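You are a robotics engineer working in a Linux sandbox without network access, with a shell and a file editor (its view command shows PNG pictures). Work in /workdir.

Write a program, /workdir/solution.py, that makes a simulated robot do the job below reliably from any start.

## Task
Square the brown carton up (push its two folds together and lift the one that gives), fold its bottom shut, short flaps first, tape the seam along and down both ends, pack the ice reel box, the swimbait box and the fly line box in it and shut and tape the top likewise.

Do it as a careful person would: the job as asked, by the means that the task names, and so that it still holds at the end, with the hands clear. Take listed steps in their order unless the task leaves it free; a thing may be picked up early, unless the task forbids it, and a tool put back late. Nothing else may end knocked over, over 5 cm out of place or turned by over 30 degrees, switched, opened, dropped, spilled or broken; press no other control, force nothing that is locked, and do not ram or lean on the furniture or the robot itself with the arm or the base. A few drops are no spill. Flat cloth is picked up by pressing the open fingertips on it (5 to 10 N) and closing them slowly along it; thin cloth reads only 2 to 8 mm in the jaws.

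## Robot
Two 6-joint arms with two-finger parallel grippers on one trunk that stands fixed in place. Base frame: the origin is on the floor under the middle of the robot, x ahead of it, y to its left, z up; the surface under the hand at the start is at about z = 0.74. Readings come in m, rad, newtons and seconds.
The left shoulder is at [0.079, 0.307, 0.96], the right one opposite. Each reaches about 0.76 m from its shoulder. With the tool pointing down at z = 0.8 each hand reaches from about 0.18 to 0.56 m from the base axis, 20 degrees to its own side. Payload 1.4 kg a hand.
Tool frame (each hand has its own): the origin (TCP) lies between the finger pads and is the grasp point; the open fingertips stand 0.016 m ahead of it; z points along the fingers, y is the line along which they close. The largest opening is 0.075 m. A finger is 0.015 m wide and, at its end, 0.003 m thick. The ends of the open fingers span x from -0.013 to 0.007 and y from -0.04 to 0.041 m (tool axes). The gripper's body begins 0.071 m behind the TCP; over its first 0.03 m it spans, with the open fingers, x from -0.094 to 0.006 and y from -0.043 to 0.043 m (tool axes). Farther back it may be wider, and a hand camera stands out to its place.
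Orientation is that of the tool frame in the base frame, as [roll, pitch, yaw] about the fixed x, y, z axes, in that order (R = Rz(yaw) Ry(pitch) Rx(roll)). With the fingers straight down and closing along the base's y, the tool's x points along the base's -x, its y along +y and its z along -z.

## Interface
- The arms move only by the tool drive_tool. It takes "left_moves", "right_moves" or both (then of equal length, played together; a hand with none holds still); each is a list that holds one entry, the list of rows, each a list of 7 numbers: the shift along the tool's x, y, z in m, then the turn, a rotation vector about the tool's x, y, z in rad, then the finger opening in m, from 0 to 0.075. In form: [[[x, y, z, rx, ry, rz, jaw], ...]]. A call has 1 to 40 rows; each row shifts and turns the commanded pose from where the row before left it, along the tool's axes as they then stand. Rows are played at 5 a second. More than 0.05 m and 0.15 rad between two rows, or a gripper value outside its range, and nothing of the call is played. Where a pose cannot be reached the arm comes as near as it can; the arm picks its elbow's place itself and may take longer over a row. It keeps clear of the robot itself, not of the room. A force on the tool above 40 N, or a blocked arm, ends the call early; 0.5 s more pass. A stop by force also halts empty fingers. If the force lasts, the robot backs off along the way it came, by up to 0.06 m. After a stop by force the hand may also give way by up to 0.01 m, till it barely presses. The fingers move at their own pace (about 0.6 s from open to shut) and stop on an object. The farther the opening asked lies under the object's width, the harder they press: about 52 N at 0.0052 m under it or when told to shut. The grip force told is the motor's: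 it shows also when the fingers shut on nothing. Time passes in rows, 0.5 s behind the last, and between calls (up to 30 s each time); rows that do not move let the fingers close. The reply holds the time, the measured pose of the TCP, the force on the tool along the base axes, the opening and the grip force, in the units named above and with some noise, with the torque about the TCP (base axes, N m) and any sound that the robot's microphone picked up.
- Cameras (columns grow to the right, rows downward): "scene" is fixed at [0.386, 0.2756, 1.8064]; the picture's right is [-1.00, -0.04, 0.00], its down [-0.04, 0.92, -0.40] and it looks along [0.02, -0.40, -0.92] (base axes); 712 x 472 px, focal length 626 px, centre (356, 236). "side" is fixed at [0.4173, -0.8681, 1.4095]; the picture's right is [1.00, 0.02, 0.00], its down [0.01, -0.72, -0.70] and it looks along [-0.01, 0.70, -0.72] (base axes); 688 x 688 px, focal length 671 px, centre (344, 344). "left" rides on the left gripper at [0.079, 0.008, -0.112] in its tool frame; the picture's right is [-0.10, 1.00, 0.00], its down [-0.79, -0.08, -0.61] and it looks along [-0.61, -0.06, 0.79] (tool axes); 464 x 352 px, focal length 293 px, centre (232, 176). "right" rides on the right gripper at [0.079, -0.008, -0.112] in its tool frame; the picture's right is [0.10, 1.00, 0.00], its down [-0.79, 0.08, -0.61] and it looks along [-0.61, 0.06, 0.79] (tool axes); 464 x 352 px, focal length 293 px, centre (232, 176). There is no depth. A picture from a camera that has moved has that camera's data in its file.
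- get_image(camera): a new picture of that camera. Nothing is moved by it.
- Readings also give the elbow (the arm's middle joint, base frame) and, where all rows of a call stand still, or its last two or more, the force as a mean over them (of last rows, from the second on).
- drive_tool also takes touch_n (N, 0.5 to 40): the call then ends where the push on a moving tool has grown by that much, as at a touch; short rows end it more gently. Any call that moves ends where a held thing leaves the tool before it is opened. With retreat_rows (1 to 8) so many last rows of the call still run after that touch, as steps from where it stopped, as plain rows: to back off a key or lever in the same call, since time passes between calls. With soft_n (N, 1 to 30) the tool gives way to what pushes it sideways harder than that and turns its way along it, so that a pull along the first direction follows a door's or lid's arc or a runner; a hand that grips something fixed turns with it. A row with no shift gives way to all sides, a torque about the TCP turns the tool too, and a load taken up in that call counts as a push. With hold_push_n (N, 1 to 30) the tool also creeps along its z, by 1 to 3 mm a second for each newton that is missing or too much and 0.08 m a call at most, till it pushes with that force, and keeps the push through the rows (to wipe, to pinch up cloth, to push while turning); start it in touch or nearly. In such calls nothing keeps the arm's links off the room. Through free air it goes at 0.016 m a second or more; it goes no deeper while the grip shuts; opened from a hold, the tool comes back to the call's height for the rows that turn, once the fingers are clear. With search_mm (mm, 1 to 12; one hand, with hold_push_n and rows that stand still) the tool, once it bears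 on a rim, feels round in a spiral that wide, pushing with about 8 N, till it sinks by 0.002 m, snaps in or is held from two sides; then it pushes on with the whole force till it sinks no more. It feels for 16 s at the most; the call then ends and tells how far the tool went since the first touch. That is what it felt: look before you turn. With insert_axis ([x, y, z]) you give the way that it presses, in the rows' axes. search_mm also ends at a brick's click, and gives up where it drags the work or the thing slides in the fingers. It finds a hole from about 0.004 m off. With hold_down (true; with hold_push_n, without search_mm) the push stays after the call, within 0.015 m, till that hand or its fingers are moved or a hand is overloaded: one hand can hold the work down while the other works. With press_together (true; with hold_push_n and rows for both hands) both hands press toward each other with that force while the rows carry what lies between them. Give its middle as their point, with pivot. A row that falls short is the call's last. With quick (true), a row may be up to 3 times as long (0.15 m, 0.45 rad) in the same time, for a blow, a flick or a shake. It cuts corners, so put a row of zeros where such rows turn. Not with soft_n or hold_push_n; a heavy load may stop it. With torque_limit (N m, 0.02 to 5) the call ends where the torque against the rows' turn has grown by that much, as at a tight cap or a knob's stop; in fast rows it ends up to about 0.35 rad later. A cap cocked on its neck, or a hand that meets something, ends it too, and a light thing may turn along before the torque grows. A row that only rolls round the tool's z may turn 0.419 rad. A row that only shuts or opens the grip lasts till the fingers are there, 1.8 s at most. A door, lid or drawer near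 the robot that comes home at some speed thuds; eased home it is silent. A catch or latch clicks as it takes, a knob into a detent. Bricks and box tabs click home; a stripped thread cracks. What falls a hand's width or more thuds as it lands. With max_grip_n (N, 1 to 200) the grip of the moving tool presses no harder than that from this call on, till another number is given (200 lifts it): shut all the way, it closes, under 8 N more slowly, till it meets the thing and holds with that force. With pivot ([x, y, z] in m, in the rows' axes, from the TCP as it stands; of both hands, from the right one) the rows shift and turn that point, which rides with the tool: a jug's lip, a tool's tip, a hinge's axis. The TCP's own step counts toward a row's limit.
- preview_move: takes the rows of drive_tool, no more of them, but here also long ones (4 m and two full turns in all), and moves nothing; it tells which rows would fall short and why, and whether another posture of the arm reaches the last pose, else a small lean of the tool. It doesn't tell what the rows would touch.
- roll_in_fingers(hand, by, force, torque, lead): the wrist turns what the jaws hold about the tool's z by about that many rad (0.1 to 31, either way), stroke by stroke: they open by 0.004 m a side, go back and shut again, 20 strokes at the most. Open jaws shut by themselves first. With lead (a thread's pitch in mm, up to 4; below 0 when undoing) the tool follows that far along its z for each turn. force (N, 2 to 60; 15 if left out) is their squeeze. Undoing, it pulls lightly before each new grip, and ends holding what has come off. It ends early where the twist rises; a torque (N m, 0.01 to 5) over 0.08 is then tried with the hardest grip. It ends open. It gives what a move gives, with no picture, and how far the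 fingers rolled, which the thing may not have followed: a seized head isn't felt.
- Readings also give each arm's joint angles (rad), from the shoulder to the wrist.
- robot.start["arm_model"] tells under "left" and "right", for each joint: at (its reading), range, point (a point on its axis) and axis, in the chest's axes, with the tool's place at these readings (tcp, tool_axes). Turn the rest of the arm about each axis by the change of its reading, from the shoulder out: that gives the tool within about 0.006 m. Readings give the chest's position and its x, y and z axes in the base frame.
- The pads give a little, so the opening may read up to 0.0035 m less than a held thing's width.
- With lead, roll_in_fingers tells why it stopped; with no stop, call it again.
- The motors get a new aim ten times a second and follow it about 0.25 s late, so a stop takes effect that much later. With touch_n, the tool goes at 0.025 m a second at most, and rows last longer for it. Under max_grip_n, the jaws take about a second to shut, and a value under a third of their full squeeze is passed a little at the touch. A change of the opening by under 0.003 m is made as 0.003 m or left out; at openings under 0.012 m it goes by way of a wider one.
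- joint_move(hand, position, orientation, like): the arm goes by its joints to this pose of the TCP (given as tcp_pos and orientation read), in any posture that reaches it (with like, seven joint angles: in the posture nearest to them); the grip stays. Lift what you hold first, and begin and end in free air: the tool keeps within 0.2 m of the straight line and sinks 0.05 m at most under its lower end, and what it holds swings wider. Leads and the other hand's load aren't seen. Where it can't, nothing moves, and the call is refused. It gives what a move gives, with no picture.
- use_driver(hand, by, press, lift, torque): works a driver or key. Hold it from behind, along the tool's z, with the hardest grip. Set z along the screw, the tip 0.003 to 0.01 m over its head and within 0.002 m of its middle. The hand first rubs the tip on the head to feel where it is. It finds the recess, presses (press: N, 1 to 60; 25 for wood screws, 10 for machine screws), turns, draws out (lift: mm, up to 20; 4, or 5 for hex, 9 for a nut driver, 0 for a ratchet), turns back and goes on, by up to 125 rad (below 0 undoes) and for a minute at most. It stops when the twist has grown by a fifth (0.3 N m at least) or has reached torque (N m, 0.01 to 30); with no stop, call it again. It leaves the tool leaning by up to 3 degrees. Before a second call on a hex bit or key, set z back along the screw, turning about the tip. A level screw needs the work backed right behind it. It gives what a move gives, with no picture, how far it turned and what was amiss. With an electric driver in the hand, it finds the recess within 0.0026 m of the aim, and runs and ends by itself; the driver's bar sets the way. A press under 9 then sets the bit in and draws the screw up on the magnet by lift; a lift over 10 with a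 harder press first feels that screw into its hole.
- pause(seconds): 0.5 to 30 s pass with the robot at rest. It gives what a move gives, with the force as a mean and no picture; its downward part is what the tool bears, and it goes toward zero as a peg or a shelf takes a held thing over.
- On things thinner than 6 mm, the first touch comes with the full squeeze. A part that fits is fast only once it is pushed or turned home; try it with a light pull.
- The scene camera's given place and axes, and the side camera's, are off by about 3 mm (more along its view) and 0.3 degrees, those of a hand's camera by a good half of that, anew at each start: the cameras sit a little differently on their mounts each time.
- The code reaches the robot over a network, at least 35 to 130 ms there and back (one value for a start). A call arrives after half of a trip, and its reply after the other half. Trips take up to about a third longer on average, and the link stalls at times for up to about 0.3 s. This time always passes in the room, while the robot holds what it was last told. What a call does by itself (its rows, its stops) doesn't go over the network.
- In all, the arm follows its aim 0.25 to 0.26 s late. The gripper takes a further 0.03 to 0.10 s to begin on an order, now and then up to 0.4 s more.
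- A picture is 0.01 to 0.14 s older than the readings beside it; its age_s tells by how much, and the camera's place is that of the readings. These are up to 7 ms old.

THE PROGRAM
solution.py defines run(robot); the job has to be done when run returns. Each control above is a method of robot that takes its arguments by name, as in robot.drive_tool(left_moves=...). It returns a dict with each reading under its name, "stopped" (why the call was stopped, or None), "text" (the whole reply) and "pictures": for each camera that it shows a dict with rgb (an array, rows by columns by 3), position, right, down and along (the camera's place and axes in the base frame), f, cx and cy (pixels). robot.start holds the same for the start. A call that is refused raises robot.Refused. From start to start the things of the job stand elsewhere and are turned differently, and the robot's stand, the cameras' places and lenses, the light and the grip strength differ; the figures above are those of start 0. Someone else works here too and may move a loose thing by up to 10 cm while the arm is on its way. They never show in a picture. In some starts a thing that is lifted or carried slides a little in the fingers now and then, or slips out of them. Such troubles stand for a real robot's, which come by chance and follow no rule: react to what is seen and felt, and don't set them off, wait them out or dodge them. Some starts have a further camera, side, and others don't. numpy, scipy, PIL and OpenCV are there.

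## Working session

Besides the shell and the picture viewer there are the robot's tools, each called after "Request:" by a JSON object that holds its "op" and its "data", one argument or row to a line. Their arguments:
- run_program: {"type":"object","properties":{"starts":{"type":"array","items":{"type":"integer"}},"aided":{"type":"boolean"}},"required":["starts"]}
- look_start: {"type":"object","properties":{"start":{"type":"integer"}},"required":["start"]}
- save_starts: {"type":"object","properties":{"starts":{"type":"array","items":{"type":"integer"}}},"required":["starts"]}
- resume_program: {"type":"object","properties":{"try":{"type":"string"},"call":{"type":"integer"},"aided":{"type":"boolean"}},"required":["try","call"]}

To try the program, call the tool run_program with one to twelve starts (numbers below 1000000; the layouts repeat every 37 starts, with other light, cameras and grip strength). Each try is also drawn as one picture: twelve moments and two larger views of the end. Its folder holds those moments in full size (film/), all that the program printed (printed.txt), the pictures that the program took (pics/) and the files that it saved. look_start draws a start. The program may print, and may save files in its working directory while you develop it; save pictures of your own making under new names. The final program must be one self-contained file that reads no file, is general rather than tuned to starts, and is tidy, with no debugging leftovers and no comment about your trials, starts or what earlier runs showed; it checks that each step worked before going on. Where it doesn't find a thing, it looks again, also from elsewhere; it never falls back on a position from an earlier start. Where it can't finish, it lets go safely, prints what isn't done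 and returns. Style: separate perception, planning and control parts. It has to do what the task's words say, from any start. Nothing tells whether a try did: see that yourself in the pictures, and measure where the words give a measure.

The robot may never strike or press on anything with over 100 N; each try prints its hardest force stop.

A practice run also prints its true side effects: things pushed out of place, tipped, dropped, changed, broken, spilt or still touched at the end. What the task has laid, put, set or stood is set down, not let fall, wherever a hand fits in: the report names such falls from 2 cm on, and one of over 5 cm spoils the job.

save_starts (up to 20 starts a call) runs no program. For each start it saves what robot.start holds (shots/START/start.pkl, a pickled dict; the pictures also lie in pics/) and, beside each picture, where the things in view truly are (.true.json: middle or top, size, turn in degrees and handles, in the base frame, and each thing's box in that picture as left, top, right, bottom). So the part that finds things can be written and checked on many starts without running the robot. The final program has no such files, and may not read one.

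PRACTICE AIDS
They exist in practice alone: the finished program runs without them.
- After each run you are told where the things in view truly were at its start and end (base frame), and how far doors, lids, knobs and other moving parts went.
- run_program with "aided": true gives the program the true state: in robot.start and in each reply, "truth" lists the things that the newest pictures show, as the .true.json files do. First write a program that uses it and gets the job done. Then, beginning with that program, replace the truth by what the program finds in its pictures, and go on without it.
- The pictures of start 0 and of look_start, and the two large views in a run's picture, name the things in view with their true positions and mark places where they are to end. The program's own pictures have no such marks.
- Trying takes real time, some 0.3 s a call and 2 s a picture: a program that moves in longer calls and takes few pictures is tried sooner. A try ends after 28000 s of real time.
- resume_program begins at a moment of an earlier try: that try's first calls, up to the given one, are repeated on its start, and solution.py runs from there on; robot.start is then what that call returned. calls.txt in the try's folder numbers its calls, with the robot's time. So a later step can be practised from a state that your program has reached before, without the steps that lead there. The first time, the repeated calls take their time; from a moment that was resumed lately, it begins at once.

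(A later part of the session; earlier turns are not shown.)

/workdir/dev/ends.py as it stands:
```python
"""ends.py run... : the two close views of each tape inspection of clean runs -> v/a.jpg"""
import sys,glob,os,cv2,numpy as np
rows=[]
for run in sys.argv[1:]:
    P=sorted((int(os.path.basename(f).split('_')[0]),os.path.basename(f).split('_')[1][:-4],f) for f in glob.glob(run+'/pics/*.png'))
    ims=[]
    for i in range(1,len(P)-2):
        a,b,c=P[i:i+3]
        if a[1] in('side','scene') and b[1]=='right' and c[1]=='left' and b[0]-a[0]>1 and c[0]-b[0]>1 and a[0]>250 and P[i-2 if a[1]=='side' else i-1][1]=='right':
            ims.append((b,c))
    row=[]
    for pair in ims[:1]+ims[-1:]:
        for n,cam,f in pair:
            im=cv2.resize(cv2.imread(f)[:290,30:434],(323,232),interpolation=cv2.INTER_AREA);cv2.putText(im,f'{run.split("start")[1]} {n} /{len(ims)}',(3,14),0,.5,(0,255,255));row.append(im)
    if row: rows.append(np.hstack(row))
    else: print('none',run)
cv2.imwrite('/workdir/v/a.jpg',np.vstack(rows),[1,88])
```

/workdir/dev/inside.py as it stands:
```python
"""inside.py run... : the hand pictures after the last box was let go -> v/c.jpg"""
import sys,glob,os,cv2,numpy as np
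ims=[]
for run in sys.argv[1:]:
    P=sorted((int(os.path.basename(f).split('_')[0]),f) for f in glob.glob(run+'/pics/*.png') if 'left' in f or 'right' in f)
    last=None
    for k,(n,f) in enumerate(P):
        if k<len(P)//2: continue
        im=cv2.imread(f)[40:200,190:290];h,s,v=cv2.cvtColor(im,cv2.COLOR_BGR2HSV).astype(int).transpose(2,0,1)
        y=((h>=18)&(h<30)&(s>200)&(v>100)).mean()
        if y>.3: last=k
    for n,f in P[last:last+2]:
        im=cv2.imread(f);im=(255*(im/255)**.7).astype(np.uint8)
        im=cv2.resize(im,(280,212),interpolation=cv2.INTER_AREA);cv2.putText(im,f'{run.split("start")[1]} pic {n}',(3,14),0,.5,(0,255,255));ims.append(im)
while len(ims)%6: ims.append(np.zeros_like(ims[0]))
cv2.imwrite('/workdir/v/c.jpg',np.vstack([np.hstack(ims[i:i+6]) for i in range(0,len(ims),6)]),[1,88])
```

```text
truly, at the start (base frame, m): ice reel box middle [0.385, 0.248, 0.76], turned -47.0 degrees; brown carton inside top [0.528, 0.031, 0.818], turned 175.0 degrees; swimbait box middle [0.501, 0.204, 0.755], turned -113.0 degrees; fly line box middle [0.616, 0.187, 0.757], turned 130.0 degrees; brown carton back top flap middle [0.368, -0.09, 0.751], turned to 0.0 degrees (shut 90.0, open 0.0); brown carton right top flap middle [0.333, -0.083, 0.744], turned to -0.0 degrees (shut 90.0, open 0.0); brown carton back wall middle [0.375, -0.001, 0.751], turned to 178.0 degrees (shut 90.0, open 0.0); brown carton back bottom flap middle [0.382, 0.087, 0.751], turned to 0.0 degrees (shut 90.0, open 0.0); brown carton front top flap middle [0.517, -0.102, 0.742], turned to 0.0 degrees (shut 90.0, open 0.0); brown carton left top flap middle [0.552, -0.101, 0.748], turned to 0.0 degrees (shut 90.0, open 0.0); brown carton left wall middle [0.559, -0.017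, 0.748], turned to 2.0 degrees (shut 90.0, open 0.0); brown carton front bottom flap middle [0.532, 0.075, 0.742], turned to 0.0 degrees (shut 90.0, open 0.0); brown carton left bottom flap middle [0.566, 0.068, 0.748], turned to 0.0 degrees (shut 90.0, open 0.0); red tape gun middle [0.514, -0.446, 0.769], turned 10.0 degrees
truly, at the end (base frame, m): brown carton middle [0.47, -0.126, 0.792], turned -41.0 degrees; brown carton back wall middle [0.375, -0.247, 0.792], turned to 92.4 degrees (shut 90.0, open 0.0); brown carton back top flap middle [0.4, -0.218, 0.843], turned to 90.3 degrees (shut 90.0, open 0.0); brown carton right top flap middle [0.477, -0.236, 0.839], turned to 90.1 degrees (shut 90.0, open 0.0); red tape gun middle [0.514, -0.447, 0.769], turned 9.0 degrees
truly, parts that move: brown carton back top flap turns from 90 (shut) to 0 (open) degrees: 0 at the start, -1.2 to 90.4 on the way, 90.3 at the end; brown carton right top flap turns from 90 (shut) to 0 (open) degrees: -0 at the start, -5.5 to 144 on the way, 90.1 at the end; brown carton back wall turns from 90 (shut) to 0 (open) degrees: 178 at the start, 45 to 178 on the way, 92.4 at the end; brown carton back bottom flap turns from 90 (shut) to 0 (open) degrees: 0 at the start, 0 to 90.3 on the way, 90 at the end; brown carton front top flap turns from 90 (shut) to 0 (open) degrees: 0 at the start, -0.1 to 90.3 on the way, 90.3 at the end; brown carton left top flap turns from 90 (shut) to 0 (open) degrees: 0 at the start, 0 to 148.4 on the way, 90.2 at the end; brown carton left wall turns from 90 (shut) to 0 (open) degrees: 2 at the start, 2 to 135 on the way, 87.6 at the end; brown carton front bottom flap turns from 90 (shut) to 0 (open) degrees: 0 at the start, -1.5 to 90.3 on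 the way, 90 at the end
The carton is packed and taped shut.

start 279: the program ran to its end; ended at 1215 s after 723 calls; force stops 0; side effects: none; picture: runs/126_start279/film.png
truly, at the start (base frame, m): brown carton middle [0.45, -0.042, 0.742], turned -69.0 degrees; ice reel box middle [0.36, 0.321, 0.76], turned 58.0 degrees; brown carton inside top [0.409, -0.058, 0.818], turned -69.0 degrees; swimbait box middle [0.4, 0.188, 0.755], turned 105.0 degrees; fly line box middle [0.543, 0.208, 0.757], turned 125.0 degrees; brown carton left bottom flap middle [0.358, -0.04, 0.748], turned to 0.0 degrees (shut 90.0, open 0.0); brown carton front bottom flap middle [0.367, -0.074, 0.742], turned to 0.0 degrees (shut 90.0, open 0.0); brown carton left wall middle [0.438, -0.009, 0.748], turned to 2.0 degrees (shut 90.0, open 0.0); brown carton back bottom flap middle [0.421, -0.214, 0.751], turned to 0.0 degrees (shut 90.0, open 0.0); brown carton back wall middle [0.504, -0.182, 0.751], turned to 178.0 degrees (shut 90.0, open 0.0); brown carton right bottom flap middle [0.438, -0.245, 0.744], turned to -0.0 degrees (shut 90.0, open 0.0); brown carton left top flap middle [0.517, 0.021, 0.748], turned to 0.0 degrees (shut 90.0, open 0.0); brown carton front top flap middle [0.533, -0.01, 0.742], turned to 0.0 degrees (shut 90.0, open 0.0); brown carton back top flap middle [0.587, -0.15, 0.751], turned to 0.0 degrees (shut 90.0, open 0.0); brown carton right top flap middle [0.596, -0.184, 0.744], turned to -0.0 degrees (shut 90.0, open 0.0); red tape gun middle [0.414, -0.396, 0.769], turned 10.0 degrees
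truly, at the end (base frame, m): brown carton middle [0.471, -0.123, 0.792], turned -39.0 degrees; brown carton back top flap middle [0.403, -0.217, 0.843], turned to 90.3 degrees (shut 90.0, open 0.0); red tape gun middle [0.413, -0.396, 0.769], turned 9.0 degrees; brown carton back wall middle [0.379, -0.247, 0.792], turned to 92.6 degrees (shut 90.0, open 0.0); brown carton right top flap middle [0.482, -0.233, 0.839], turned to 90.1 degrees (shut 90.0, open 0.0); brown carton left top flap middle [0.369, -0.138, 0.839], turned to 90.0 degrees (shut 90.0, open 0.0); brown carton front top flap middle [0.447, -0.153, 0.843], turned to 90.3 degrees (shut 90.0, open 0.0); brown carton right wall middle [0.512, -0.255, 0.792], turned to 87.4 degrees (shut 90.0, open 0.0)
truly, parts that move: brown carton left bottom flap turns from 90 (shut) to 0 (open) degrees: 0 at the start, -5.2 to 148.2 on the way, 89.7 at the end; brown carton front bottom flap turns from 90 (shut) to 0 (open) degrees: 0 at the start, -0.1 to 90.3 on the way, 90 at the end; brown carton left wall turns from 90 (shut) to 0 (open) degrees: 2 at the start, 2 to 135 on the way, 87.4 at the end; brown carton back bottom flap turns from 90 (shut) to 0 (open) degrees: 0 at the start, -0.2 to 90.3 on the way, 90 at the end; brown carton back wall turns from 90 (shut) to 0 (open) degrees: 178 at the start, 45 to 178 on the way, 92.6 at the end; brown carton right bottom flap turns from 90 (shut) to 0 (open) degrees: -0 at the start, -0 to 146.4 on the way, 89.7 at the end; brown carton left top flap turns from 90 (shut) to 0 (open) degrees: 0 at the start, 0 to 145.8 on the way, 90 at the end; brown carton front top flap turns from 90 (shut) to 0 (open) degrees: 0 at the start, 0 to 90.3 on the way, 90.3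 at the end
trying again: the ice reel box is not where it was
The carton is packed and taped shut.
```

```bash
cd /workdir && cmp solution.py clean_125.py && python3 dev/ends.py runs/126_start{268,269,270,271,272,273} && cp v/a.jpg v/a1.jpg && python3 dev/ends.py runs/126_start{274,275,276,277,278,279} && cp v/a.jpg v/a2.jpg && python3 dev/inside.py runs/126_start{268..279}
```

```text
Traceback (most recent call last):
  File "/workdir/dev/inside.py", line 12, in <module>
    for n,f in P[last:last+2]:
                      ~~~~^~
TypeError: unsupported operand type(s) for +: 'NoneType' and 'int'
```

View /workdir/v/a1.jpg

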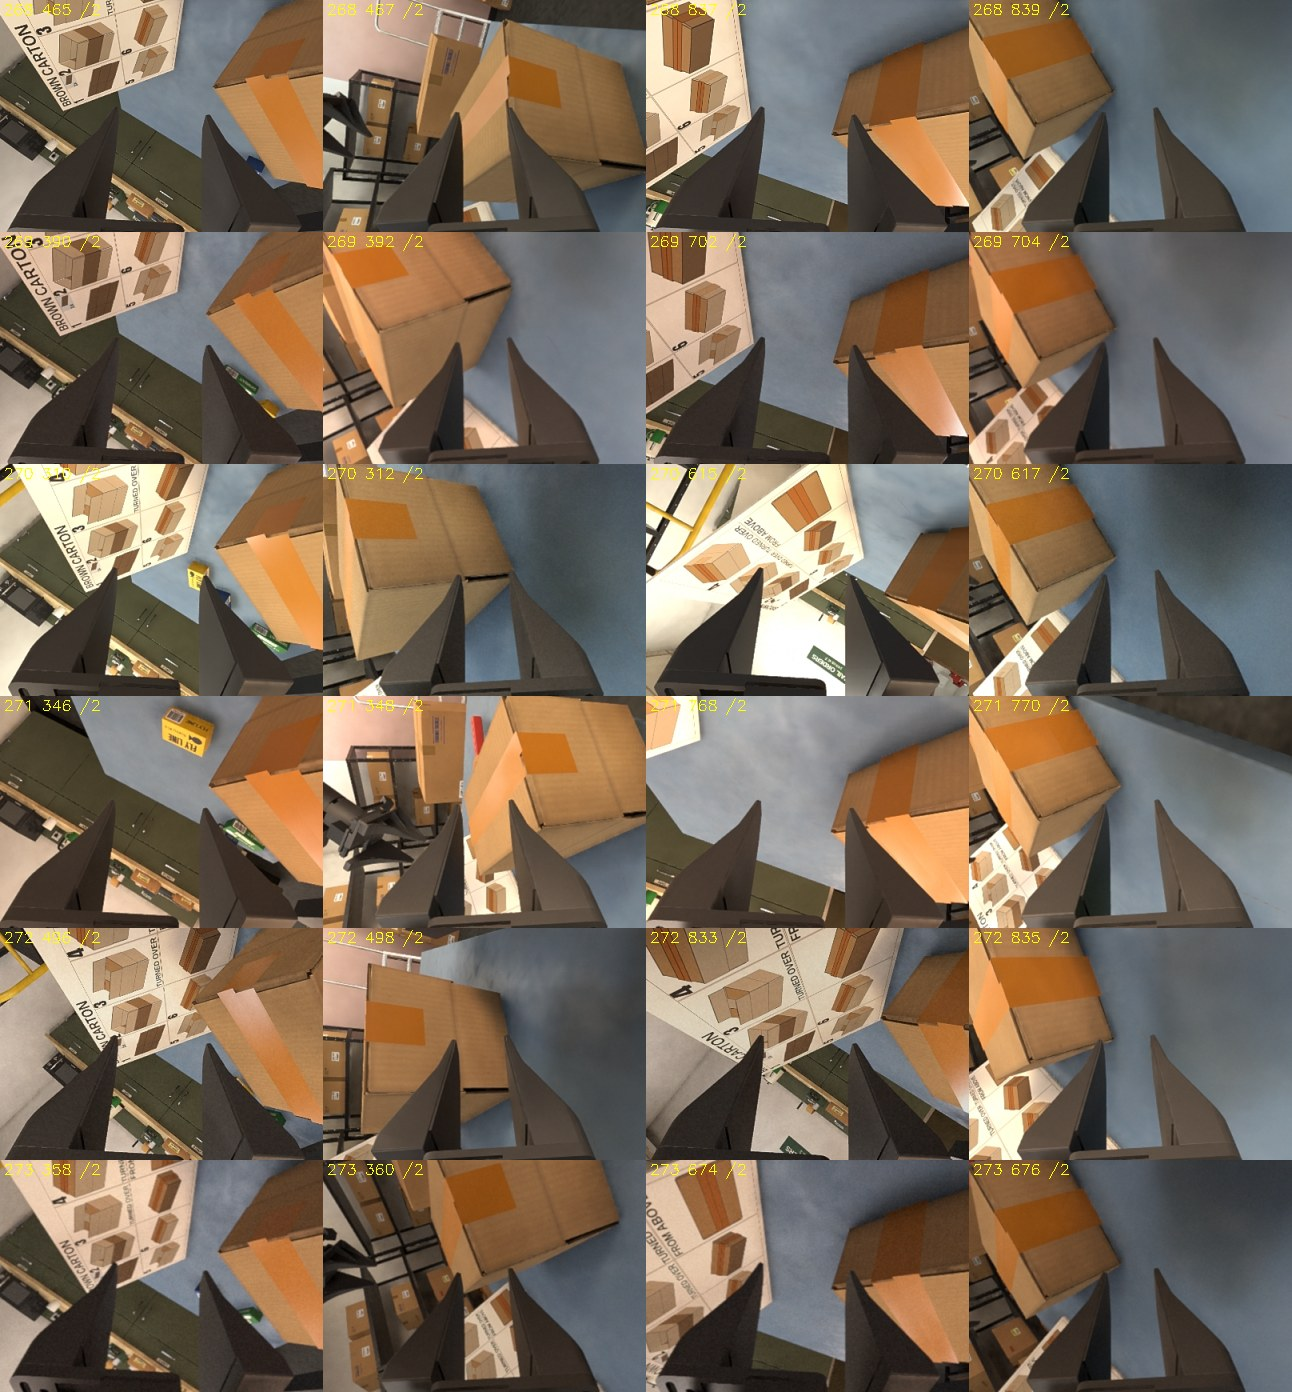

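View /workdir/v/a2.jpg

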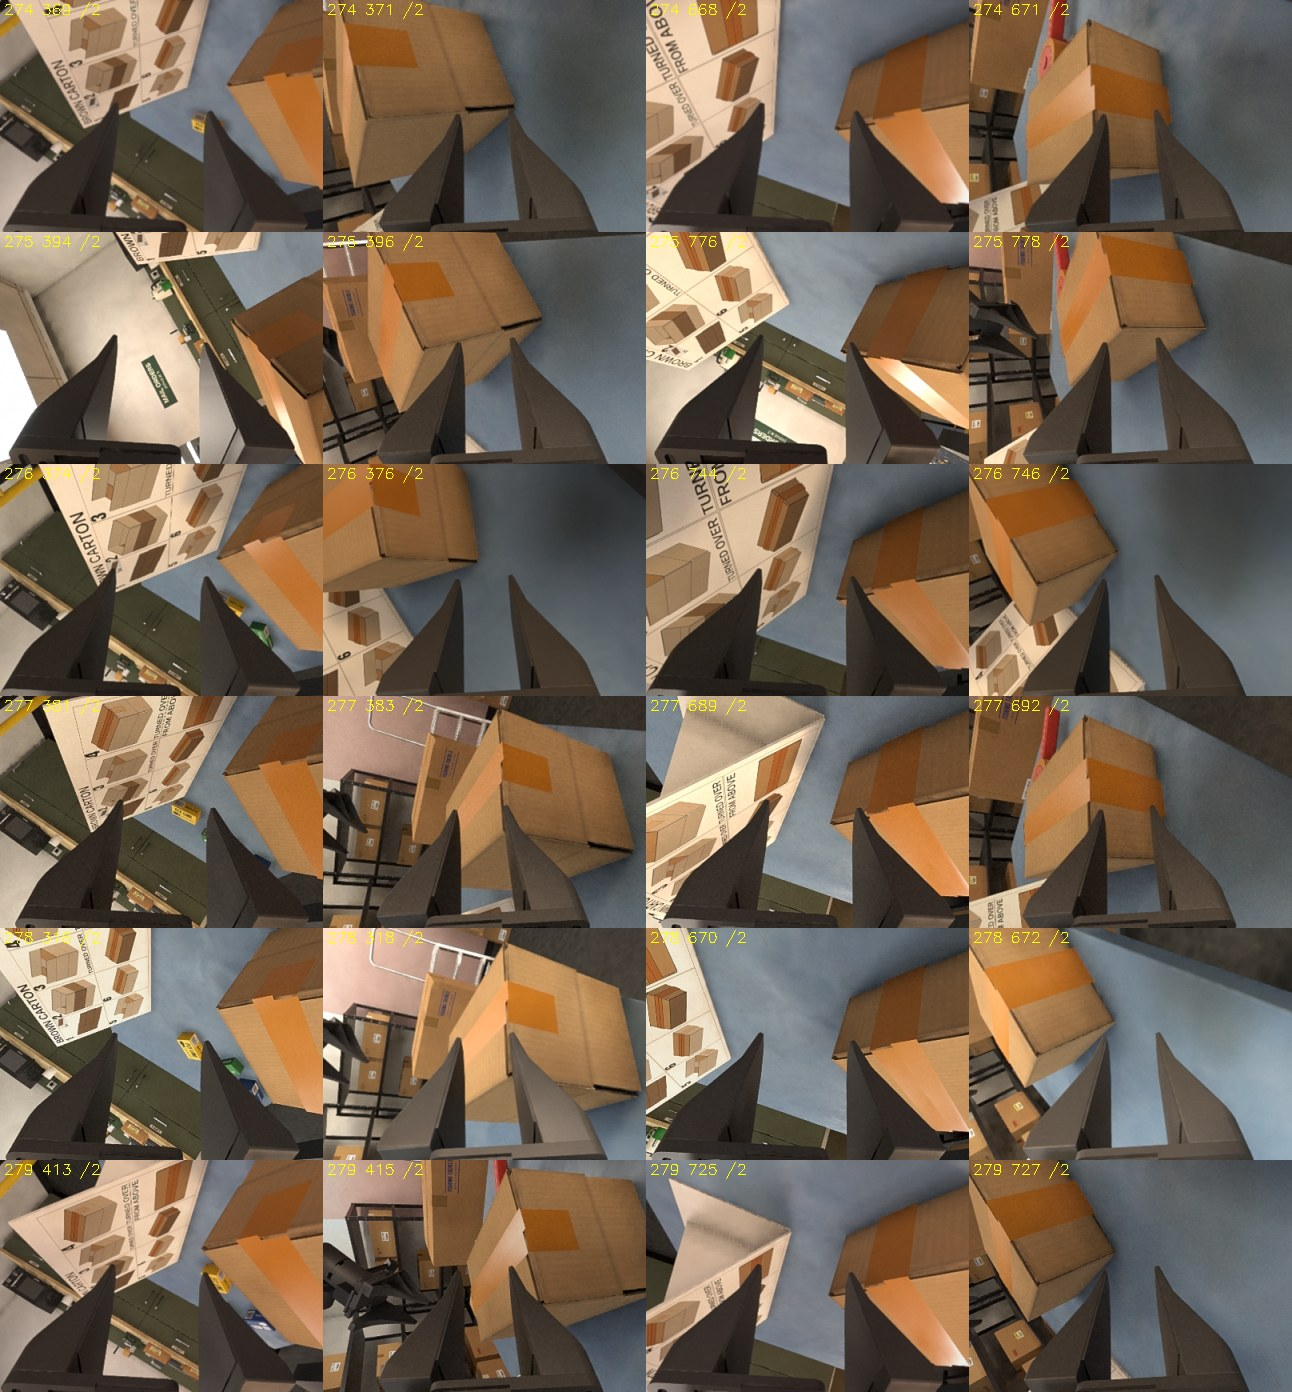

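View /workdir/v/c.jpg

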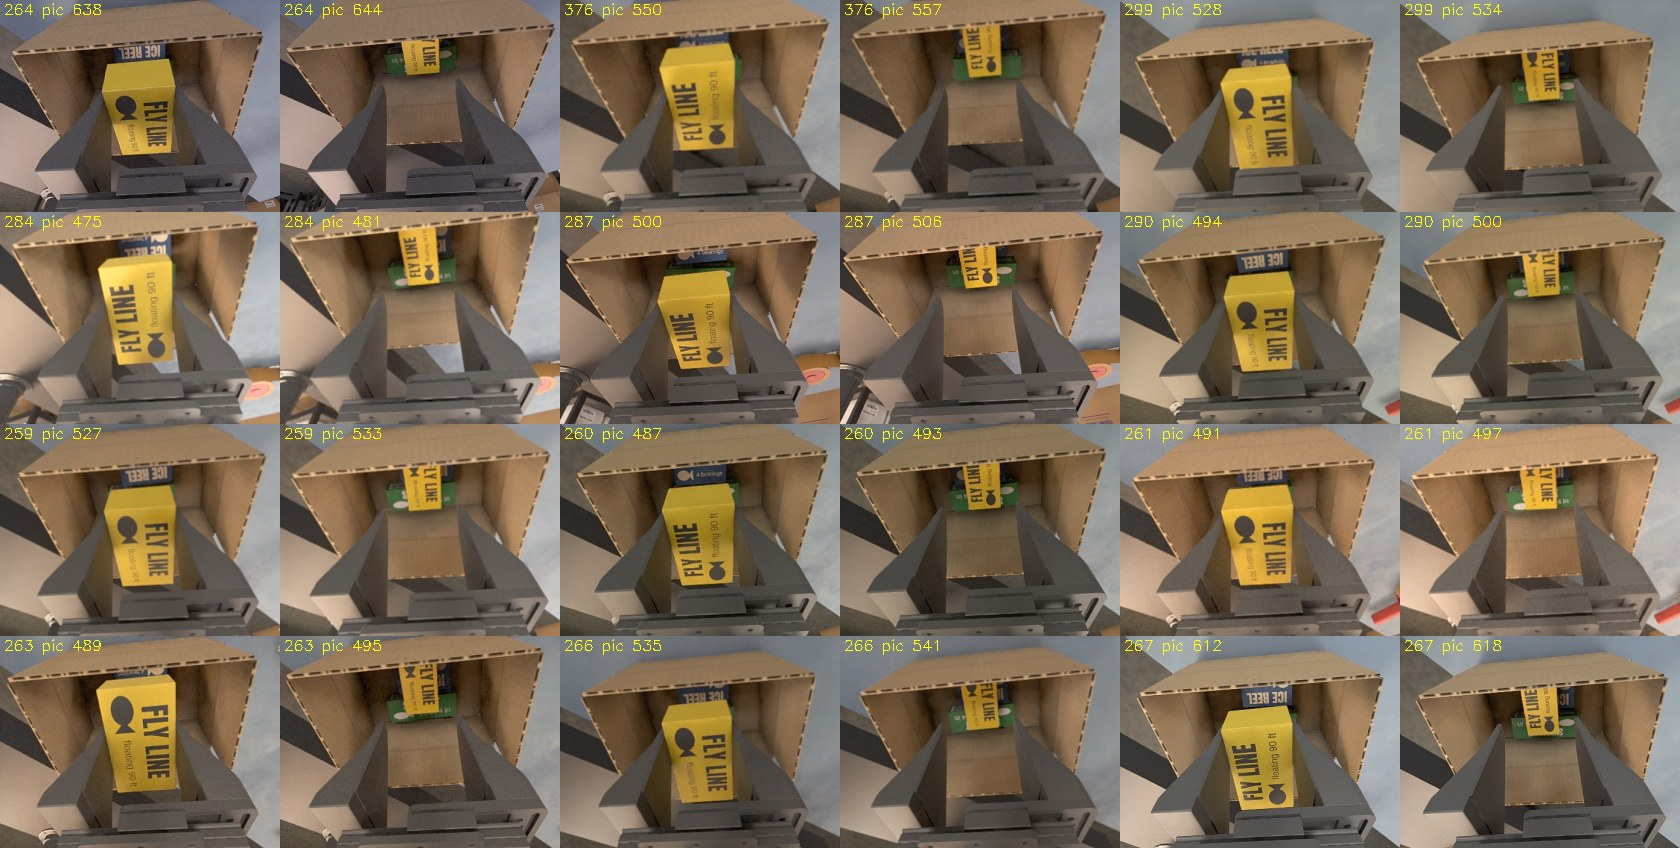

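```bash
cd /workdir && sed -i 's/(h>=18)&(h<30)&(s>200)&(v>100)).mean()/(h>=18)\&(h<32)\&(s>175)\&(v>100)).mean()/' dev/inside.py && rm v/c.jpg && python3 dev/inside.py runs/126_start{268..279}
```

```text
(no output)
```

View /workdir/v/c.jpg

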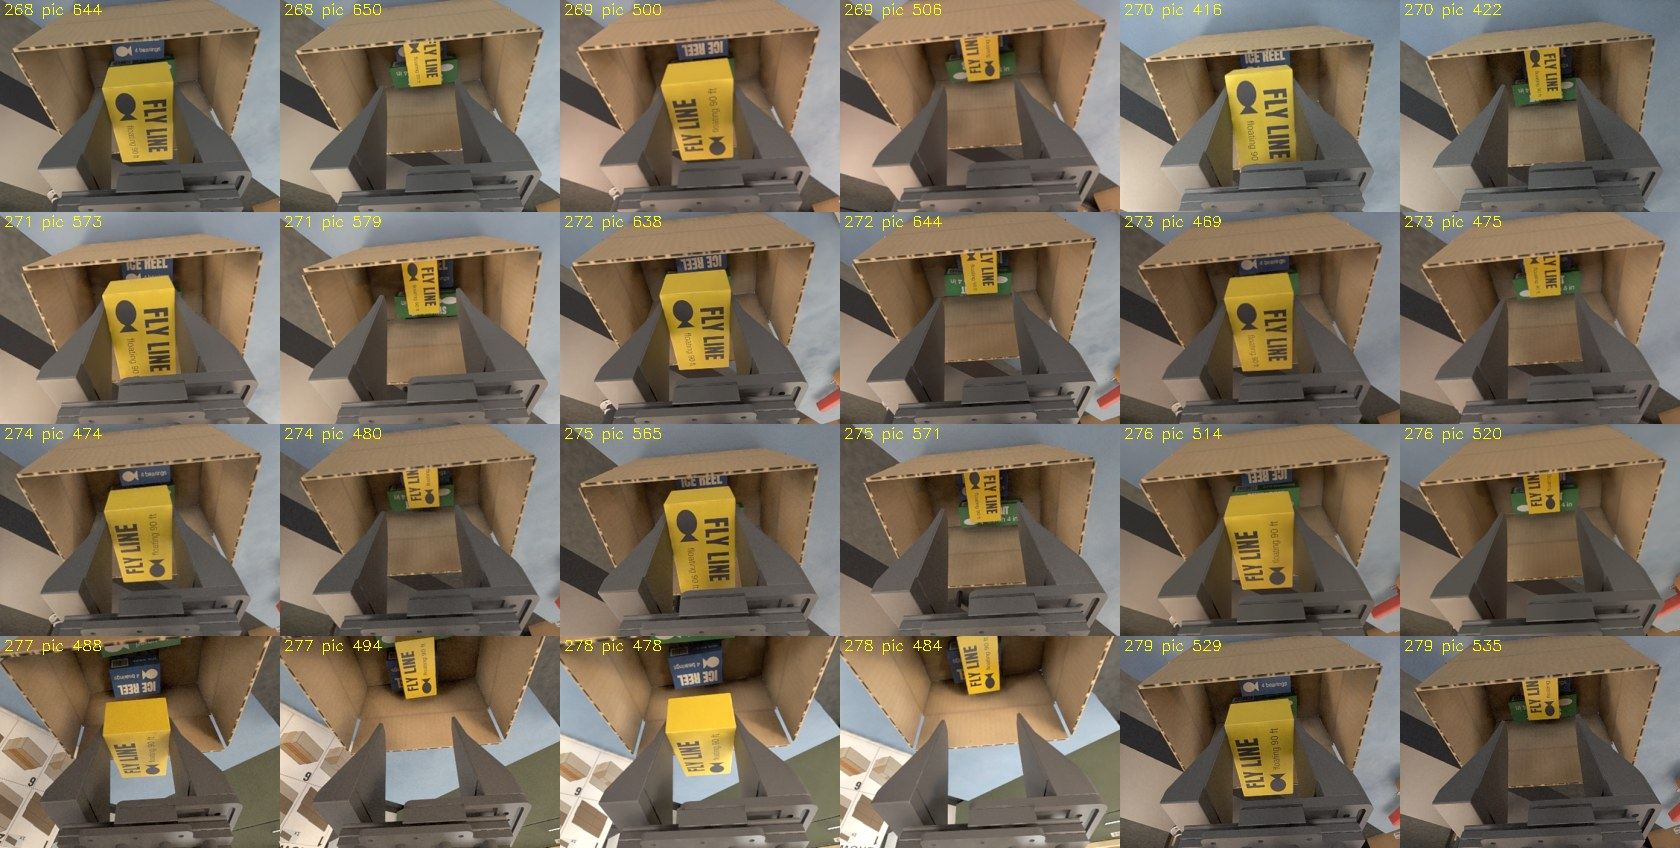

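Request:
{"op": "run_program", "data": {
  "starts": [280,281,282,283,285,286,288,289,291,292,293,294]
}}

```text
start 280: the program ran to its end; ended at 1172 s after 686 calls; force stops 1, the hardest at 45 N; side effects: none; picture: runs/127_start280/film.png
truly, at the start (base frame, m): ice reel box middle [0.36, 0.138, 0.76], turned -50.0 degrees; brown carton inside top [0.33, -0.198, 0.818], turned -78.0 degrees; swimbait box middle [0.523, 0.118, 0.755], turned -87.0 degrees; fly line box middle [0.596, -0.004, 0.757], turned 175.0 degrees; brown carton left bottom flap middle [0.283, -0.172, 0.748], turned to 0.0 degrees (shut 90.0, open 0.0); brown carton front bottom flap middle [0.287, -0.207, 0.742], turned to 0.0 degrees (shut 90.0, open 0.0); brown carton left wall middle [0.366, -0.154, 0.748], turned to 2.0 degrees (shut 90.0, open 0.0); brown carton back bottom flap middle [0.318, -0.354, 0.751], turned to 0.0 degrees (shut 90.0, open 0.0); brown carton left top flap middle [0.45, -0.137, 0.748], turned to 0.0 degrees (shut 90.0, open 0.0); brown carton front top flap middle [0.461, -0.17, 0.742], turned to 0.0 degrees (shut 90.0, open 0.0); brown carton back wall middle [0.405, -0.335, 0.751], turned to 178.0 degrees (shut 90.0, open 0.0); brown carton right bottom flap middle [0.329, -0.387, 0.744], turned to -0.0 degrees (shut 90.0, open 0.0); brown carton right wall middle [0.412, -0.37, 0.744], turned to 2.0 degrees (shut 90.0, open 0.0); brown carton back top flap middle [0.492, -0.317, 0.751], turned to 0.0 degrees (shut 90.0, open 0.0); brown carton right top flap middle [0.495, -0.352, 0.744], turned to -0.0 degrees (shut 90.0, open 0.0)
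truly, at the end (base frame, m): brown carton middle [0.473, -0.124, 0.792], turned -40.0 degrees
truly, parts that move: brown carton left bottom flap turns from 90 (shut) to 0 (open) degrees: 0 at the start, -5.3 to 147.7 on the way, 89.7 at the end; brown carton front bottom flap turns from 90 (shut) to 0 (open) degrees: 0 at the start, 0 to 90.3 on the way, 90.2 at the end; brown carton left wall turns from 90 (shut) to 0 (open) degrees: 2 at the start, 2 to 135 on the way, 87.6 at the end; brown carton back bottom flap turns from 90 (shut) to 0 (open) degrees: 0 at the start, -1.5 to 90.3 on the way, 90 at the end; brown carton left top flap turns from 90 (shut) to 0 (open) degrees: 0 at the start, 0 to 143.6 on the way, 90 at the end; brown carton front top flap turns from 90 (shut) to 0 (open) degrees: 0 at the start, -0.6 to 90.3 on the way, 90.3 at the end; brown carton back wall turns from 90 (shut) to 0 (open) degrees: 178 at the start, 45 to 178 on the way, 92.4 at the end; brown carton right bottom flap turns from 90 (shut) to 0 (open) degrees: -0 at the start, -0 to 147.5 on the way, 89.7 at the end
trying again: stopped in row 17 (left hand): the force on the tool passed its limit at 45 N (the readings are from after the stop); the commanded pose is now the measured one
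trying again: the fly line box is not where it was
The carton is packed and taped shut.

start 281: the program ran to its end; ended at 1411 s after 803 calls; force stops 0; side effects: none; picture: runs/127_start281/film.png
truly, at the start (base frame, m): brown carton middle [0.387, -0.055, 0.742], turned -68.0 degrees; ice reel box middle [0.411, 0.157, 0.76], turned -82.0 degrees; brown carton inside top [0.345, -0.072, 0.818], turned -68.0 degrees; swimbait box middle [0.596, 0.135, 0.755], turned -114.0 degrees; fly line box middle [0.534, 0.308, 0.757], turned -68.0 degrees; brown carton front bottom flap middle [0.304, -0.088, 0.742], turned to 0.0 degrees (shut 90.0, open 0.0); brown carton left bottom flap middle [0.295, -0.054, 0.748], turned to 0.0 degrees (shut 90.0, open 0.0); brown carton back bottom flap middle [0.359, -0.227, 0.751], turned to 0.0 degrees (shut 90.0, open 0.0); brown carton left wall middle [0.374, -0.023, 0.748], turned to 2.0 degrees (shut 90.0, open 0.0); brown carton back wall middle [0.442, -0.195, 0.751], turned to 178.0 degrees (shut 90.0, open 0.0); brown carton right bottom flap middle [0.376, -0.259, 0.744], turned to -0.0 degrees (shut 90.0, open 0.0); brown carton right wall middle [0.455, -0.228, 0.744], turned to 2.0 degrees (shut 90.0, open 0.0); brown carton front top flap middle [0.47, -0.023, 0.742], turned to 0.0 degrees (shut 90.0, open 0.0); brown carton left top flap middle [0.453, 0.009, 0.748], turned to 0.0 degrees (shut 90.0, open 0.0); brown carton back top flap middle [0.525, -0.162, 0.751], turned to 0.0 degrees (shut 90.0, open 0.0); brown carton right top flap middle [0.534, -0.196, 0.744], turned to -0.0 degrees (shut 90.0, open 0.0)
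truly, at the end (base frame, m): brown carton middle [0.47, -0.127, 0.792], turned -38.0 degrees; red tape gun middle [0.415, -0.448, 0.769], turned 10.0 degrees; brown carton back wall middle [0.381, -0.252, 0.792], turned to 92.6 degrees (shut 90.0, open 0.0); brown carton back top flap middle [0.405, -0.222, 0.843], turned to 90.3 degrees (shut 90.0, open 0.0); brown carton right top flap middle [0.483, -0.236, 0.839], turned to 90.2 degrees (shut 90.0, open 0.0); brown carton left top flap middle [0.368, -0.143, 0.839], turned to 90.2 degrees (shut 90.0, open 0.0); brown carton back bottom flap middle [0.405, -0.222, 0.742], turned to 90.0 degrees (shut 90.0, open 0.0); brown carton right wall middle [0.514, -0.258, 0.792], turned to 87.4 degrees (shut 90.0, open 0.0); brown carton front top flap middle [0.447, -0.157, 0.843], turned to 90.3 degrees (shut 90.0, open 0.0); brown carton left wall middle [0.337, -0.121, 0.792], turned to 87.4 degrees (shut 90.0, open 0.0)
truly, parts that move: brown carton front bottom flap turns from 90 (shut) to 0 (open) degrees: 0 at the start, -1.5 to 90.4 on the way, 90 at the end; brown carton left bottom flap turns from 90 (shut) to 0 (open) degrees: 0 at the start, -5.3 to 148.3 on the way, 89.7 at the end; brown carton back bottom flap turns from 90 (shut) to 0 (open) degrees: 0 at the start, 0 to 90.3 on the way, 90 at the end; brown carton left wall turns from 90 (shut) to 0 (open) degrees: 2 at the start, 2 to 135 on the way, 87.4 at the end; brown carton back wall turns from 90 (shut) to 0 (open) degrees: 178 at the start, 45 to 178 on the way, 92.6 at the end; brown carton right bottom flap turns from 90 (shut) to 0 (open) degrees: -0 at the start, -0 to 145.8 on the way, 89.7 at the end; brown carton right wall turns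 from 90 (shut) to 0 (open) degrees: 2 at the start, 2 to 135 on the way, 87.4 at the end; brown carton front top flap turns from 90 (shut) to 0 (open) degrees: 0 at the start, -0.7 to 90.3 on the way, 90.3 at the end
trying again: the tape has parted
The carton is packed and taped shut.

start 282: the program ran to its end; ended at 1501 s after 857 calls; force stops 0; side effects: none; picture: runs/127_start282/film.png
truly, at the start (base frame, m): brown carton middle [0.44, -0.095, 0.742], turned -90.0 degrees; ice reel box middle [0.359, 0.189, 0.76], turned 97.0 degrees; brown carton inside top [0.395, -0.095, 0.818], turned -90.0 degrees; swimbait box middle [0.571, 0.227, 0.755], turned -9.0 degrees; fly line box middle [0.593, 0.119, 0.757], turned 122.0 degrees; brown carton left bottom flap middle [0.355, -0.06, 0.748], turned to 0.0 degrees (shut 90.0, open 0.0); brown carton front bottom flap middle [0.351, -0.095, 0.742], turned to 0.0 degrees (shut 90.0, open 0.0); brown carton back bottom flap middle [0.351, -0.245, 0.751], turned to 0.0 degrees (shut 90.0, open 0.0); brown carton left wall middle [0.44, -0.06, 0.748], turned to 2.0 degrees (shut 90.0, open 0.0); brown carton right bottom flap middle [0.355, -0.28, 0.744], turned to -0.0 degrees (shut 90.0, open 0.0); brown carton back wall middle [0.44, -0.245, 0.751], turned to 178.0 degrees (shut 90.0, open 0.0); brown carton right wall middle [0.44, -0.28, 0.744], turned to 2.0 degrees (shut 90.0, open 0.0); brown carton left top flap middle [0.525, -0.06, 0.748], turned to 0.0 degrees (shut 90.0, open 0.0); brown carton front top flap middle [0.529, -0.095, 0.742], turned to 0.0 degrees (shut 90.0, open 0.0); brown carton back top flap middle [0.529, -0.245, 0.751], turned to 0.0 degrees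 (shut 90.0, open 0.0); brown carton right top flap middle [0.525, -0.28, 0.744], turned to -0.0 degrees (shut 90.0, open 0.0)
truly, at the end (base frame, m): brown carton middle [0.464, -0.122, 0.792], turned -39.0 degrees; red tape gun middle [0.464, -0.496, 0.769], turned 11.0 degrees; brown carton back wall middle [0.372, -0.245, 0.792], turned to 92.4 degrees (shut 90.0, open 0.0); brown carton back top flap middle [0.396, -0.215, 0.843], turned to 90.3 degrees (shut 90.0, open 0.0); brown carton right top flap middle [0.475, -0.231, 0.839], turned to 90.1 degrees (shut 90.0, open 0.0); brown carton left top flap middle [0.362, -0.136, 0.839], turned to 90.0 degrees (shut 90.0, open 0.0); brown carton right wall middle [0.505, -0.254, 0.792], turned to 87.6 degrees (shut 90.0, open 0.0); brown carton front top flap middle [0.44, -0.151, 0.843], turned to 90.3 degrees (shut 90.0, open 0.0); brown carton left wall middle [0.331, -0.113, 0.792], turned to 87.6 degrees (shut 90.0, open 0.0); brown carton front bottom flap middle [0.44, -0.151, 0.742], turned to 90.0 degrees (shut 90.0, open 0.0)
truly, parts that move: brown carton left bottom flap turns from 90 (shut) to 0 (open) degrees: 0 at the start, -5.3 to 150.8 on the way, 89.7 at the end; brown carton front bottom flap turns from 90 (shut) to 0 (open) degrees: 0 at the start, 0 to 90.4 on the way, 90 at the end; brown carton back bottom flap turns from 90 (shut) to 0 (open) degrees: 0 at the start, 0 to 90.3 on the way, 90 at the end; brown carton left wall turns from 90 (shut) to 0 (open) degrees: 2 at the start, 2 to 135 on the way, 87.6 at the end; brown carton right bottom flap turns from 90 (shut) to 0 (open) degrees: -0 at the start, -0 to 146.8 on the way, 89.7 at the end; brown carton back wall turns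 from 90 (shut) to 0 (open) degrees: 178 at the start, 45 to 178 on the way, 92.4 at the end; brown carton right wall turns from 90 (shut) to 0 (open) degrees: 2 at the start, 2 to 135 on the way, 87.6 at the end; brown carton left top flap turns from 90 (shut) to 0 (open) degrees: 0 at the start, 0 to 143.5 on the way, 90 at the end
trying again: the tape gun has slipped out of the fingers
trying again: the tape gun is not where it was
trying again: the grip has missed the ice reel box
The carton is packed and taped shut.

start 283: the program ran to its end; ended at 1275 s after 726 calls; force stops 0; side effects: none; picture: runs/127_start283/film.png
truly, at the start (base frame, m): brown carton middle [0.405, -0.07, 0.742], turned -98.0 degrees; ice reel box middle [0.431, 0.128, 0.76], turned 173.0 degrees; brown carton inside top [0.361, -0.063, 0.818], turned -98.0 degrees; swimbait box middle [0.524, 0.296, 0.755], turned 167.0 degrees; fly line box middle [0.589, 0.112, 0.757], turned -52.0 degrees; brown carton back wall middle [0.383, -0.218, 0.751], turned to 178.0 degrees (shut 90.0, open 0.0); brown carton back bottom flap middle [0.295, -0.205, 0.751], turned to 0.0 degrees (shut 90.0, open 0.0); brown carton right wall middle [0.378, -0.253, 0.744], turned to 2.0 degrees (shut 90.0, open 0.0); brown carton right bottom flap middle [0.294, -0.24, 0.744], turned to -0.0 degrees (shut 90.0, open 0.0); brown carton back top flap middle [0.471, -0.231, 0.751], turned to 0.0 degrees (shut 90.0, open 0.0); brown carton front bottom flap middle [0.317, -0.057, 0.742], turned to 0.0 degrees (shut 90.0, open 0.0); brown carton right top flap middle [0.462, -0.265, 0.744], turned to -0.0 degrees (shut 90.0, open 0.0); brown carton left bottom flap middle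 [0.326, -0.023, 0.748], turned to 0.0 degrees (shut 90.0, open 0.0); brown carton left wall middle [0.41, -0.035, 0.748], turned to 2.0 degrees (shut 90.0, open 0.0); brown carton front top flap middle [0.493, -0.083, 0.742], turned to 0.0 degrees (shut 90.0, open 0.0); brown carton left top flap middle [0.494, -0.047, 0.748], turned to 0.0 degrees (shut 90.0, open 0.0)
truly, at the end (base frame, m): brown carton middle [0.468, -0.122, 0.792], turned -40.0 degrees; brown carton back top flap middle [0.399, -0.215, 0.843], turned to 90.3 degrees (shut 90.0, open 0.0); brown carton right top flap middle [0.477, -0.232, 0.839], turned to 90.1 degrees (shut 90.0, open 0.0); brown carton back wall middle [0.375, -0.245, 0.792], turned to 92.6 degrees (shut 90.0, open 0.0); brown carton left top flap middle [0.366, -0.135, 0.839], turned to 90.2 degrees (shut 90.0, open 0.0); brown carton front top flap middle [0.444, -0.152, 0.843], turned to 90.3 degrees (shut 90.0, open 0.0); brown carton right wall middle [0.508, -0.255, 0.792], turned to 87.4 degrees (shut 90.0, open 0.0); red tape gun middle [0.465, -0.448, 0.769], turned 10.0 degrees; brown carton left wall middle [0.335, -0.112, 0.792], turned to 87.4 degrees (shut 90.0, open 0.0)
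truly, parts that move: brown carton back wall turns from 90 (shut) to 0 (open) degrees: 178 at the start, 45 to 178 on the way, 92.6 at the end; brown carton back bottom flap turns from 90 (shut) to 0 (open) degrees: 0 at the start, 0 to 90.3 on the way, 90 at the end; brown carton right wall turns from 90 (shut) to 0 (open) degrees: 2 at the start, 2 to 135 on the way, 87.4 at the end; brown carton right bottom flap turns from 90 (shut) to 0 (open) degrees: -0 at the start, -1.3 to 146.6 on the way, 89.7 at the end; brown carton back top flap turns from 90 (shut) to 0 (open) degrees: 0 at the start, -1.3 to 90.3 on the way, 90.3 at the end; brown carton front bottom flap turns from 90 (shut) to 0 (open) degrees: 0 at the start, -1.5 to 90.3 on the way, 90 at the end; brown carton right top flap turns from 90 (shut) to 0 (open) degrees: -0 at the start, -5.3 to 145.1 on the way, 90.1 at the end; brown carton left bottom flap turns from 90 (shut) to 0 (open) degrees: 0 at the start, -5.2 to 146.9 on the way, 89.7 at the end
The carton is packed and taped shut.

start 285: the program ran to its end; ended at 965 s after 575 calls; force stops 0; side effects: none; picture: runs/127_start285/film.png
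truly, at the start (base frame, m): brown carton middle [0.41, -0.18, 0.742], turned -101.0 degrees; ice reel box middle [0.309, 0.175, 0.76], turned 73.0 degrees; brown carton inside top [0.366, -0.171, 0.818], turned -101.0 degrees; swimbait box middle [0.257, -0.04, 0.755], turned -105.0 degrees; fly line box middle [0.534, 0.068, 0.757], turned 28.0 degrees; brown carton back bottom flap middle [0.294, -0.31, 0.751], turned to 0.0 degrees (shut 90.0, open 0.0); brown carton back wall middle [0.381, -0.327, 0.751], turned to 178.0 degrees (shut 90.0, open 0.0); brown carton right bottom flap middle [0.291, -0.345, 0.744], turned to -0.0 degrees (shut 90.0, open 0.0); brown carton front bottom flap middle [0.322, -0.163, 0.742], turned to 0.0 degrees (shut 90.0, open 0.0); brown carton left bottom flap middle [0.333, -0.129, 0.748], turned to 0.0 degrees (shut 90.0, open 0.0); brown carton right wall middle [0.374, -0.362, 0.744], turned to 2.0 degrees (shut 90.0, open 0.0); brown carton left wall middle [0.416, -0.145, 0.748], turned to 2.0 degrees (shut 90.0, open 0.0); brown carton back top flap middle [0.468, -0.344, 0.751], turned to 0.0 degrees (shut 90.0, open 0.0); brown carton right top flap middle [0.458, -0.378, 0.744], turned to -0.0 degrees (shut 90.0, open 0.0); brown carton front top flap middle [0.497, -0.197, 0.742], turned to 0.0 degrees (shut 90.0, open 0.0); brown carton left top flap middle [0.5, -0.162, 0.748], turned to 0.0 degrees (shut 90.0, open 0.0)
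truly, at the end (base frame, m): brown carton middle [0.391, 0.133, 0.792], turned -45.0 degrees; ice reel box middle [0.358, 0.096, 0.767], turned 134.0 degrees; brown carton inside top [0.337, 0.078, 0.748], turned -45.0 degrees; swimbait box middle [0.519, 0.322, 0.755], turned -16.0 degrees; fly line box middle [0.49, 0.223, 0.757], turned 87.0 degrees; brown carton left top flap middle [0.26, 0.154, 0.877], turned to 0.0 degrees (shut 90.0, open 0.0); brown carton left wall middle [0.26, 0.154, 0.792], turned to 87.4 degrees (shut 90.0, open 0.0); brown carton front top flap middle [0.391, 0.132, 0.881], turned to 1.2 degrees (shut 90.0, open 0.0); brown carton left bottom flap middle [0.288, 0.129, 0.746], turned to 89.9 degrees (shut 90.0, open 0.0); brown carton front bottom flap middle [0.364, 0.106, 0.742], turned to 90.3 degrees (shut 90.0, open 0.0); brown carton back top flap middle [0.287, 0.018, 0.881], turned to -1.3 degrees (shut 90.0, open 0.0); red tape gun middle [0.36, -0.598, 0.769], turned 11.0 degrees; brown carton right top flap middle [0.419, -0.003, 0.877], turned to -0.1 degrees (shut 90.0, open 0.0); brown carton back bottom flap middle [0.315, 0.046, 0.742], turned to 90.2 degrees (shut 90.0, open 0.0)
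truly, parts that move: brown carton back bottom flap turns from 90 (shut) to 0 (open) degrees: 0 at the start, -1.3 to 90.3 on the way, 90.2 at the end; brown carton back wall turns from 90 (shut) to 0 (open) degrees: 178 at the start, 45 to 178 on the way, 92.6 at the end; brown carton right bottom flap turns from 90 (shut) to 0 (open) degrees: -0 at the start, -0 to 147 on the way, 89.9 at the end; brown carton front bottom flap turns from 90 (shut) to 0 (open) degrees: 0 at the start, -1.5 to 90.3 on the way, 90.3 at the end; brown carton left bottom flap turns from 90 (shut) to 0 (open) degrees: 0 at the start, -5.3 to 148 on the way, 89.9 at the end; brown carton right wall turns from 90 (shut) to 0 (open) degrees: 2 at the start, 2 to 135 on the way, 87.4 at the end; brown carton left wall turns from 90 (shut) to 0 (open) degrees: 2 at the start, 2 to 135 on the way, 87.4 at the end; brown carton back top flap turns from 90 (shut) to 0 (open) degrees: 0 at the start, -1.6 to 1.9 on the way, -1.3 at the end
trying again: the swimbait box is not where it was
trying again: the fly line box is not where it was
trying again: something holds the left hand back
trying again: something holds the left hand back
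trying again: something holds the left hand back
trying again: something holds the left hand back
trying again: something holds the left hand back
trying again: something holds the left hand back
trying again: something holds the left hand back
Giving up: too many attempts have failed. Not done: packing the swimbait box, packing the fly line box, folding the top's short flaps, folding the top's long flaps, taping the top, putting the tape gun back.

start 286: the program ran to its end; ended at 1302 s after 770 calls; force stops 0; side effects: none; picture: runs/127_start286/film.png
truly, at the start (base frame, m): ice reel box middle [0.3, 0.076, 0.76], turned 117.0 degrees; brown carton inside top [0.311, -0.191, 0.818], turned -71.0 degrees; swimbait box middle [0.458, 0.057, 0.755], turned 52.0 degrees; fly line box middle [0.409, 0.209, 0.757], turned -147.0 degrees; brown carton back wall middle [0.403, -0.317, 0.751], turned to 178.0 degrees (shut 90.0, open 0.0); brown carton back bottom flap middle [0.319, -0.347, 0.751], turned to 0.0 degrees (shut 90.0, open 0.0); brown carton right wall middle [0.414, -0.351, 0.744], turned to 2.0 degrees (shut 90.0, open 0.0); brown carton back top flap middle [0.486, -0.288, 0.751], turned to 0.0 degrees (shut 90.0, open 0.0); brown carton left wall middle [0.341, -0.143, 0.748], turned to 2.0 degrees (shut 90.0, open 0.0); brown carton front bottom flap middle [0.269, -0.205, 0.742], turned to 0.0 degrees (shut 90.0, open 0.0); brown carton right bottom flap middle [0.334, -0.379, 0.744], turned to -0.0 degrees (shut 90.0, open 0.0); brown carton left bottom flap middle [0.261, -0.171, 0.748], turned to 0.0 degrees (shut 90.0, open 0.0); brown carton right top flap middle [0.494, -0.322, 0.744], turned to -0.0 degrees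 (shut 90.0, open 0.0); brown carton front top flap middle [0.437, -0.146, 0.742], turned to 0.0 degrees (shut 90.0, open 0.0); brown carton left top flap middle [0.421, -0.114, 0.748], turned to 0.0 degrees (shut 90.0, open 0.0); red tape gun middle [0.414, -0.546, 0.769], turned 10.0 degrees
truly, at the end (base frame, m): brown carton middle [0.469, -0.122, 0.792], turned -45.0 degrees; red tape gun middle [0.413, -0.548, 0.769], turned 11.0 degrees; brown carton back wall middle [0.365, -0.234, 0.792], turned to 92.4 degrees (shut 90.0, open 0.0); brown carton back top flap middle [0.392, -0.207, 0.843], turned to 90.3 degrees (shut 90.0, open 0.0); brown carton right top flap middle [0.468, -0.231, 0.839], turned to 90.1 degrees (shut 90.0, open 0.0); brown carton right wall middle [0.496, -0.258, 0.792], turned to 87.6 degrees (shut 90.0, open 0.0); brown carton back bottom flap middle [0.392, -0.207, 0.742], turned to 90.0 degrees (shut 90.0, open 0.0); brown carton left top flap middle [0.366, -0.125, 0.839], turned to 90.0 degrees (shut 90.0, open 0.0); brown carton front top flap middle [0.442, -0.149, 0.843], turned to 90.3 degrees (shut 90.0, open 0.0); brown carton left wall middle [0.338, -0.099, 0.792], turned to 87.6 degrees (shut 90.0, open 0.0); brown carton front bottom flap middle [0.442, -0.149, 0.742], turned to 90.0 degrees (shut 90.0, open 0.0)
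truly, parts that move: brown carton back wall turns from 90 (shut) to 0 (open) degrees: 178 at the start, 45 to 178 on the way, 92.4 at the end; brown carton back bottom flap turns from 90 (shut) to 0 (open) degrees: 0 at the start, -1.5 to 90.3 on the way, 90 at the end; brown carton right wall turns from 90 (shut) to 0 (open) degrees: 2 at the start, 2 to 135 on the way, 87.6 at the end; brown carton back top flap turns from 90 (shut) to 0 (open) degrees: 0 at the start, -0.7 to 90.3 on the way, 90.3 at the end; brown carton left wall turns from 90 (shut) to 0 (open) degrees: 2 at the start, 2 to 135 on the way, 87.6 at the end; brown carton front bottom flap turns from 90 (shut) to 0 (open) degrees: 0 at the start, -0.1 to 90.3 on the way, 90 at the end; brown carton right bottom flap turns from 90 (shut) to 0 (open) degrees: -0 at the start, -1.4 to 147.8 on the way, 89.7 at the end; brown carton left bottom flap turns from 90 (shut) to 0 (open) degrees: 0 at the start, -5.2 to 146.7 on the way, 89.7 at the end
The carton is packed and taped shut.

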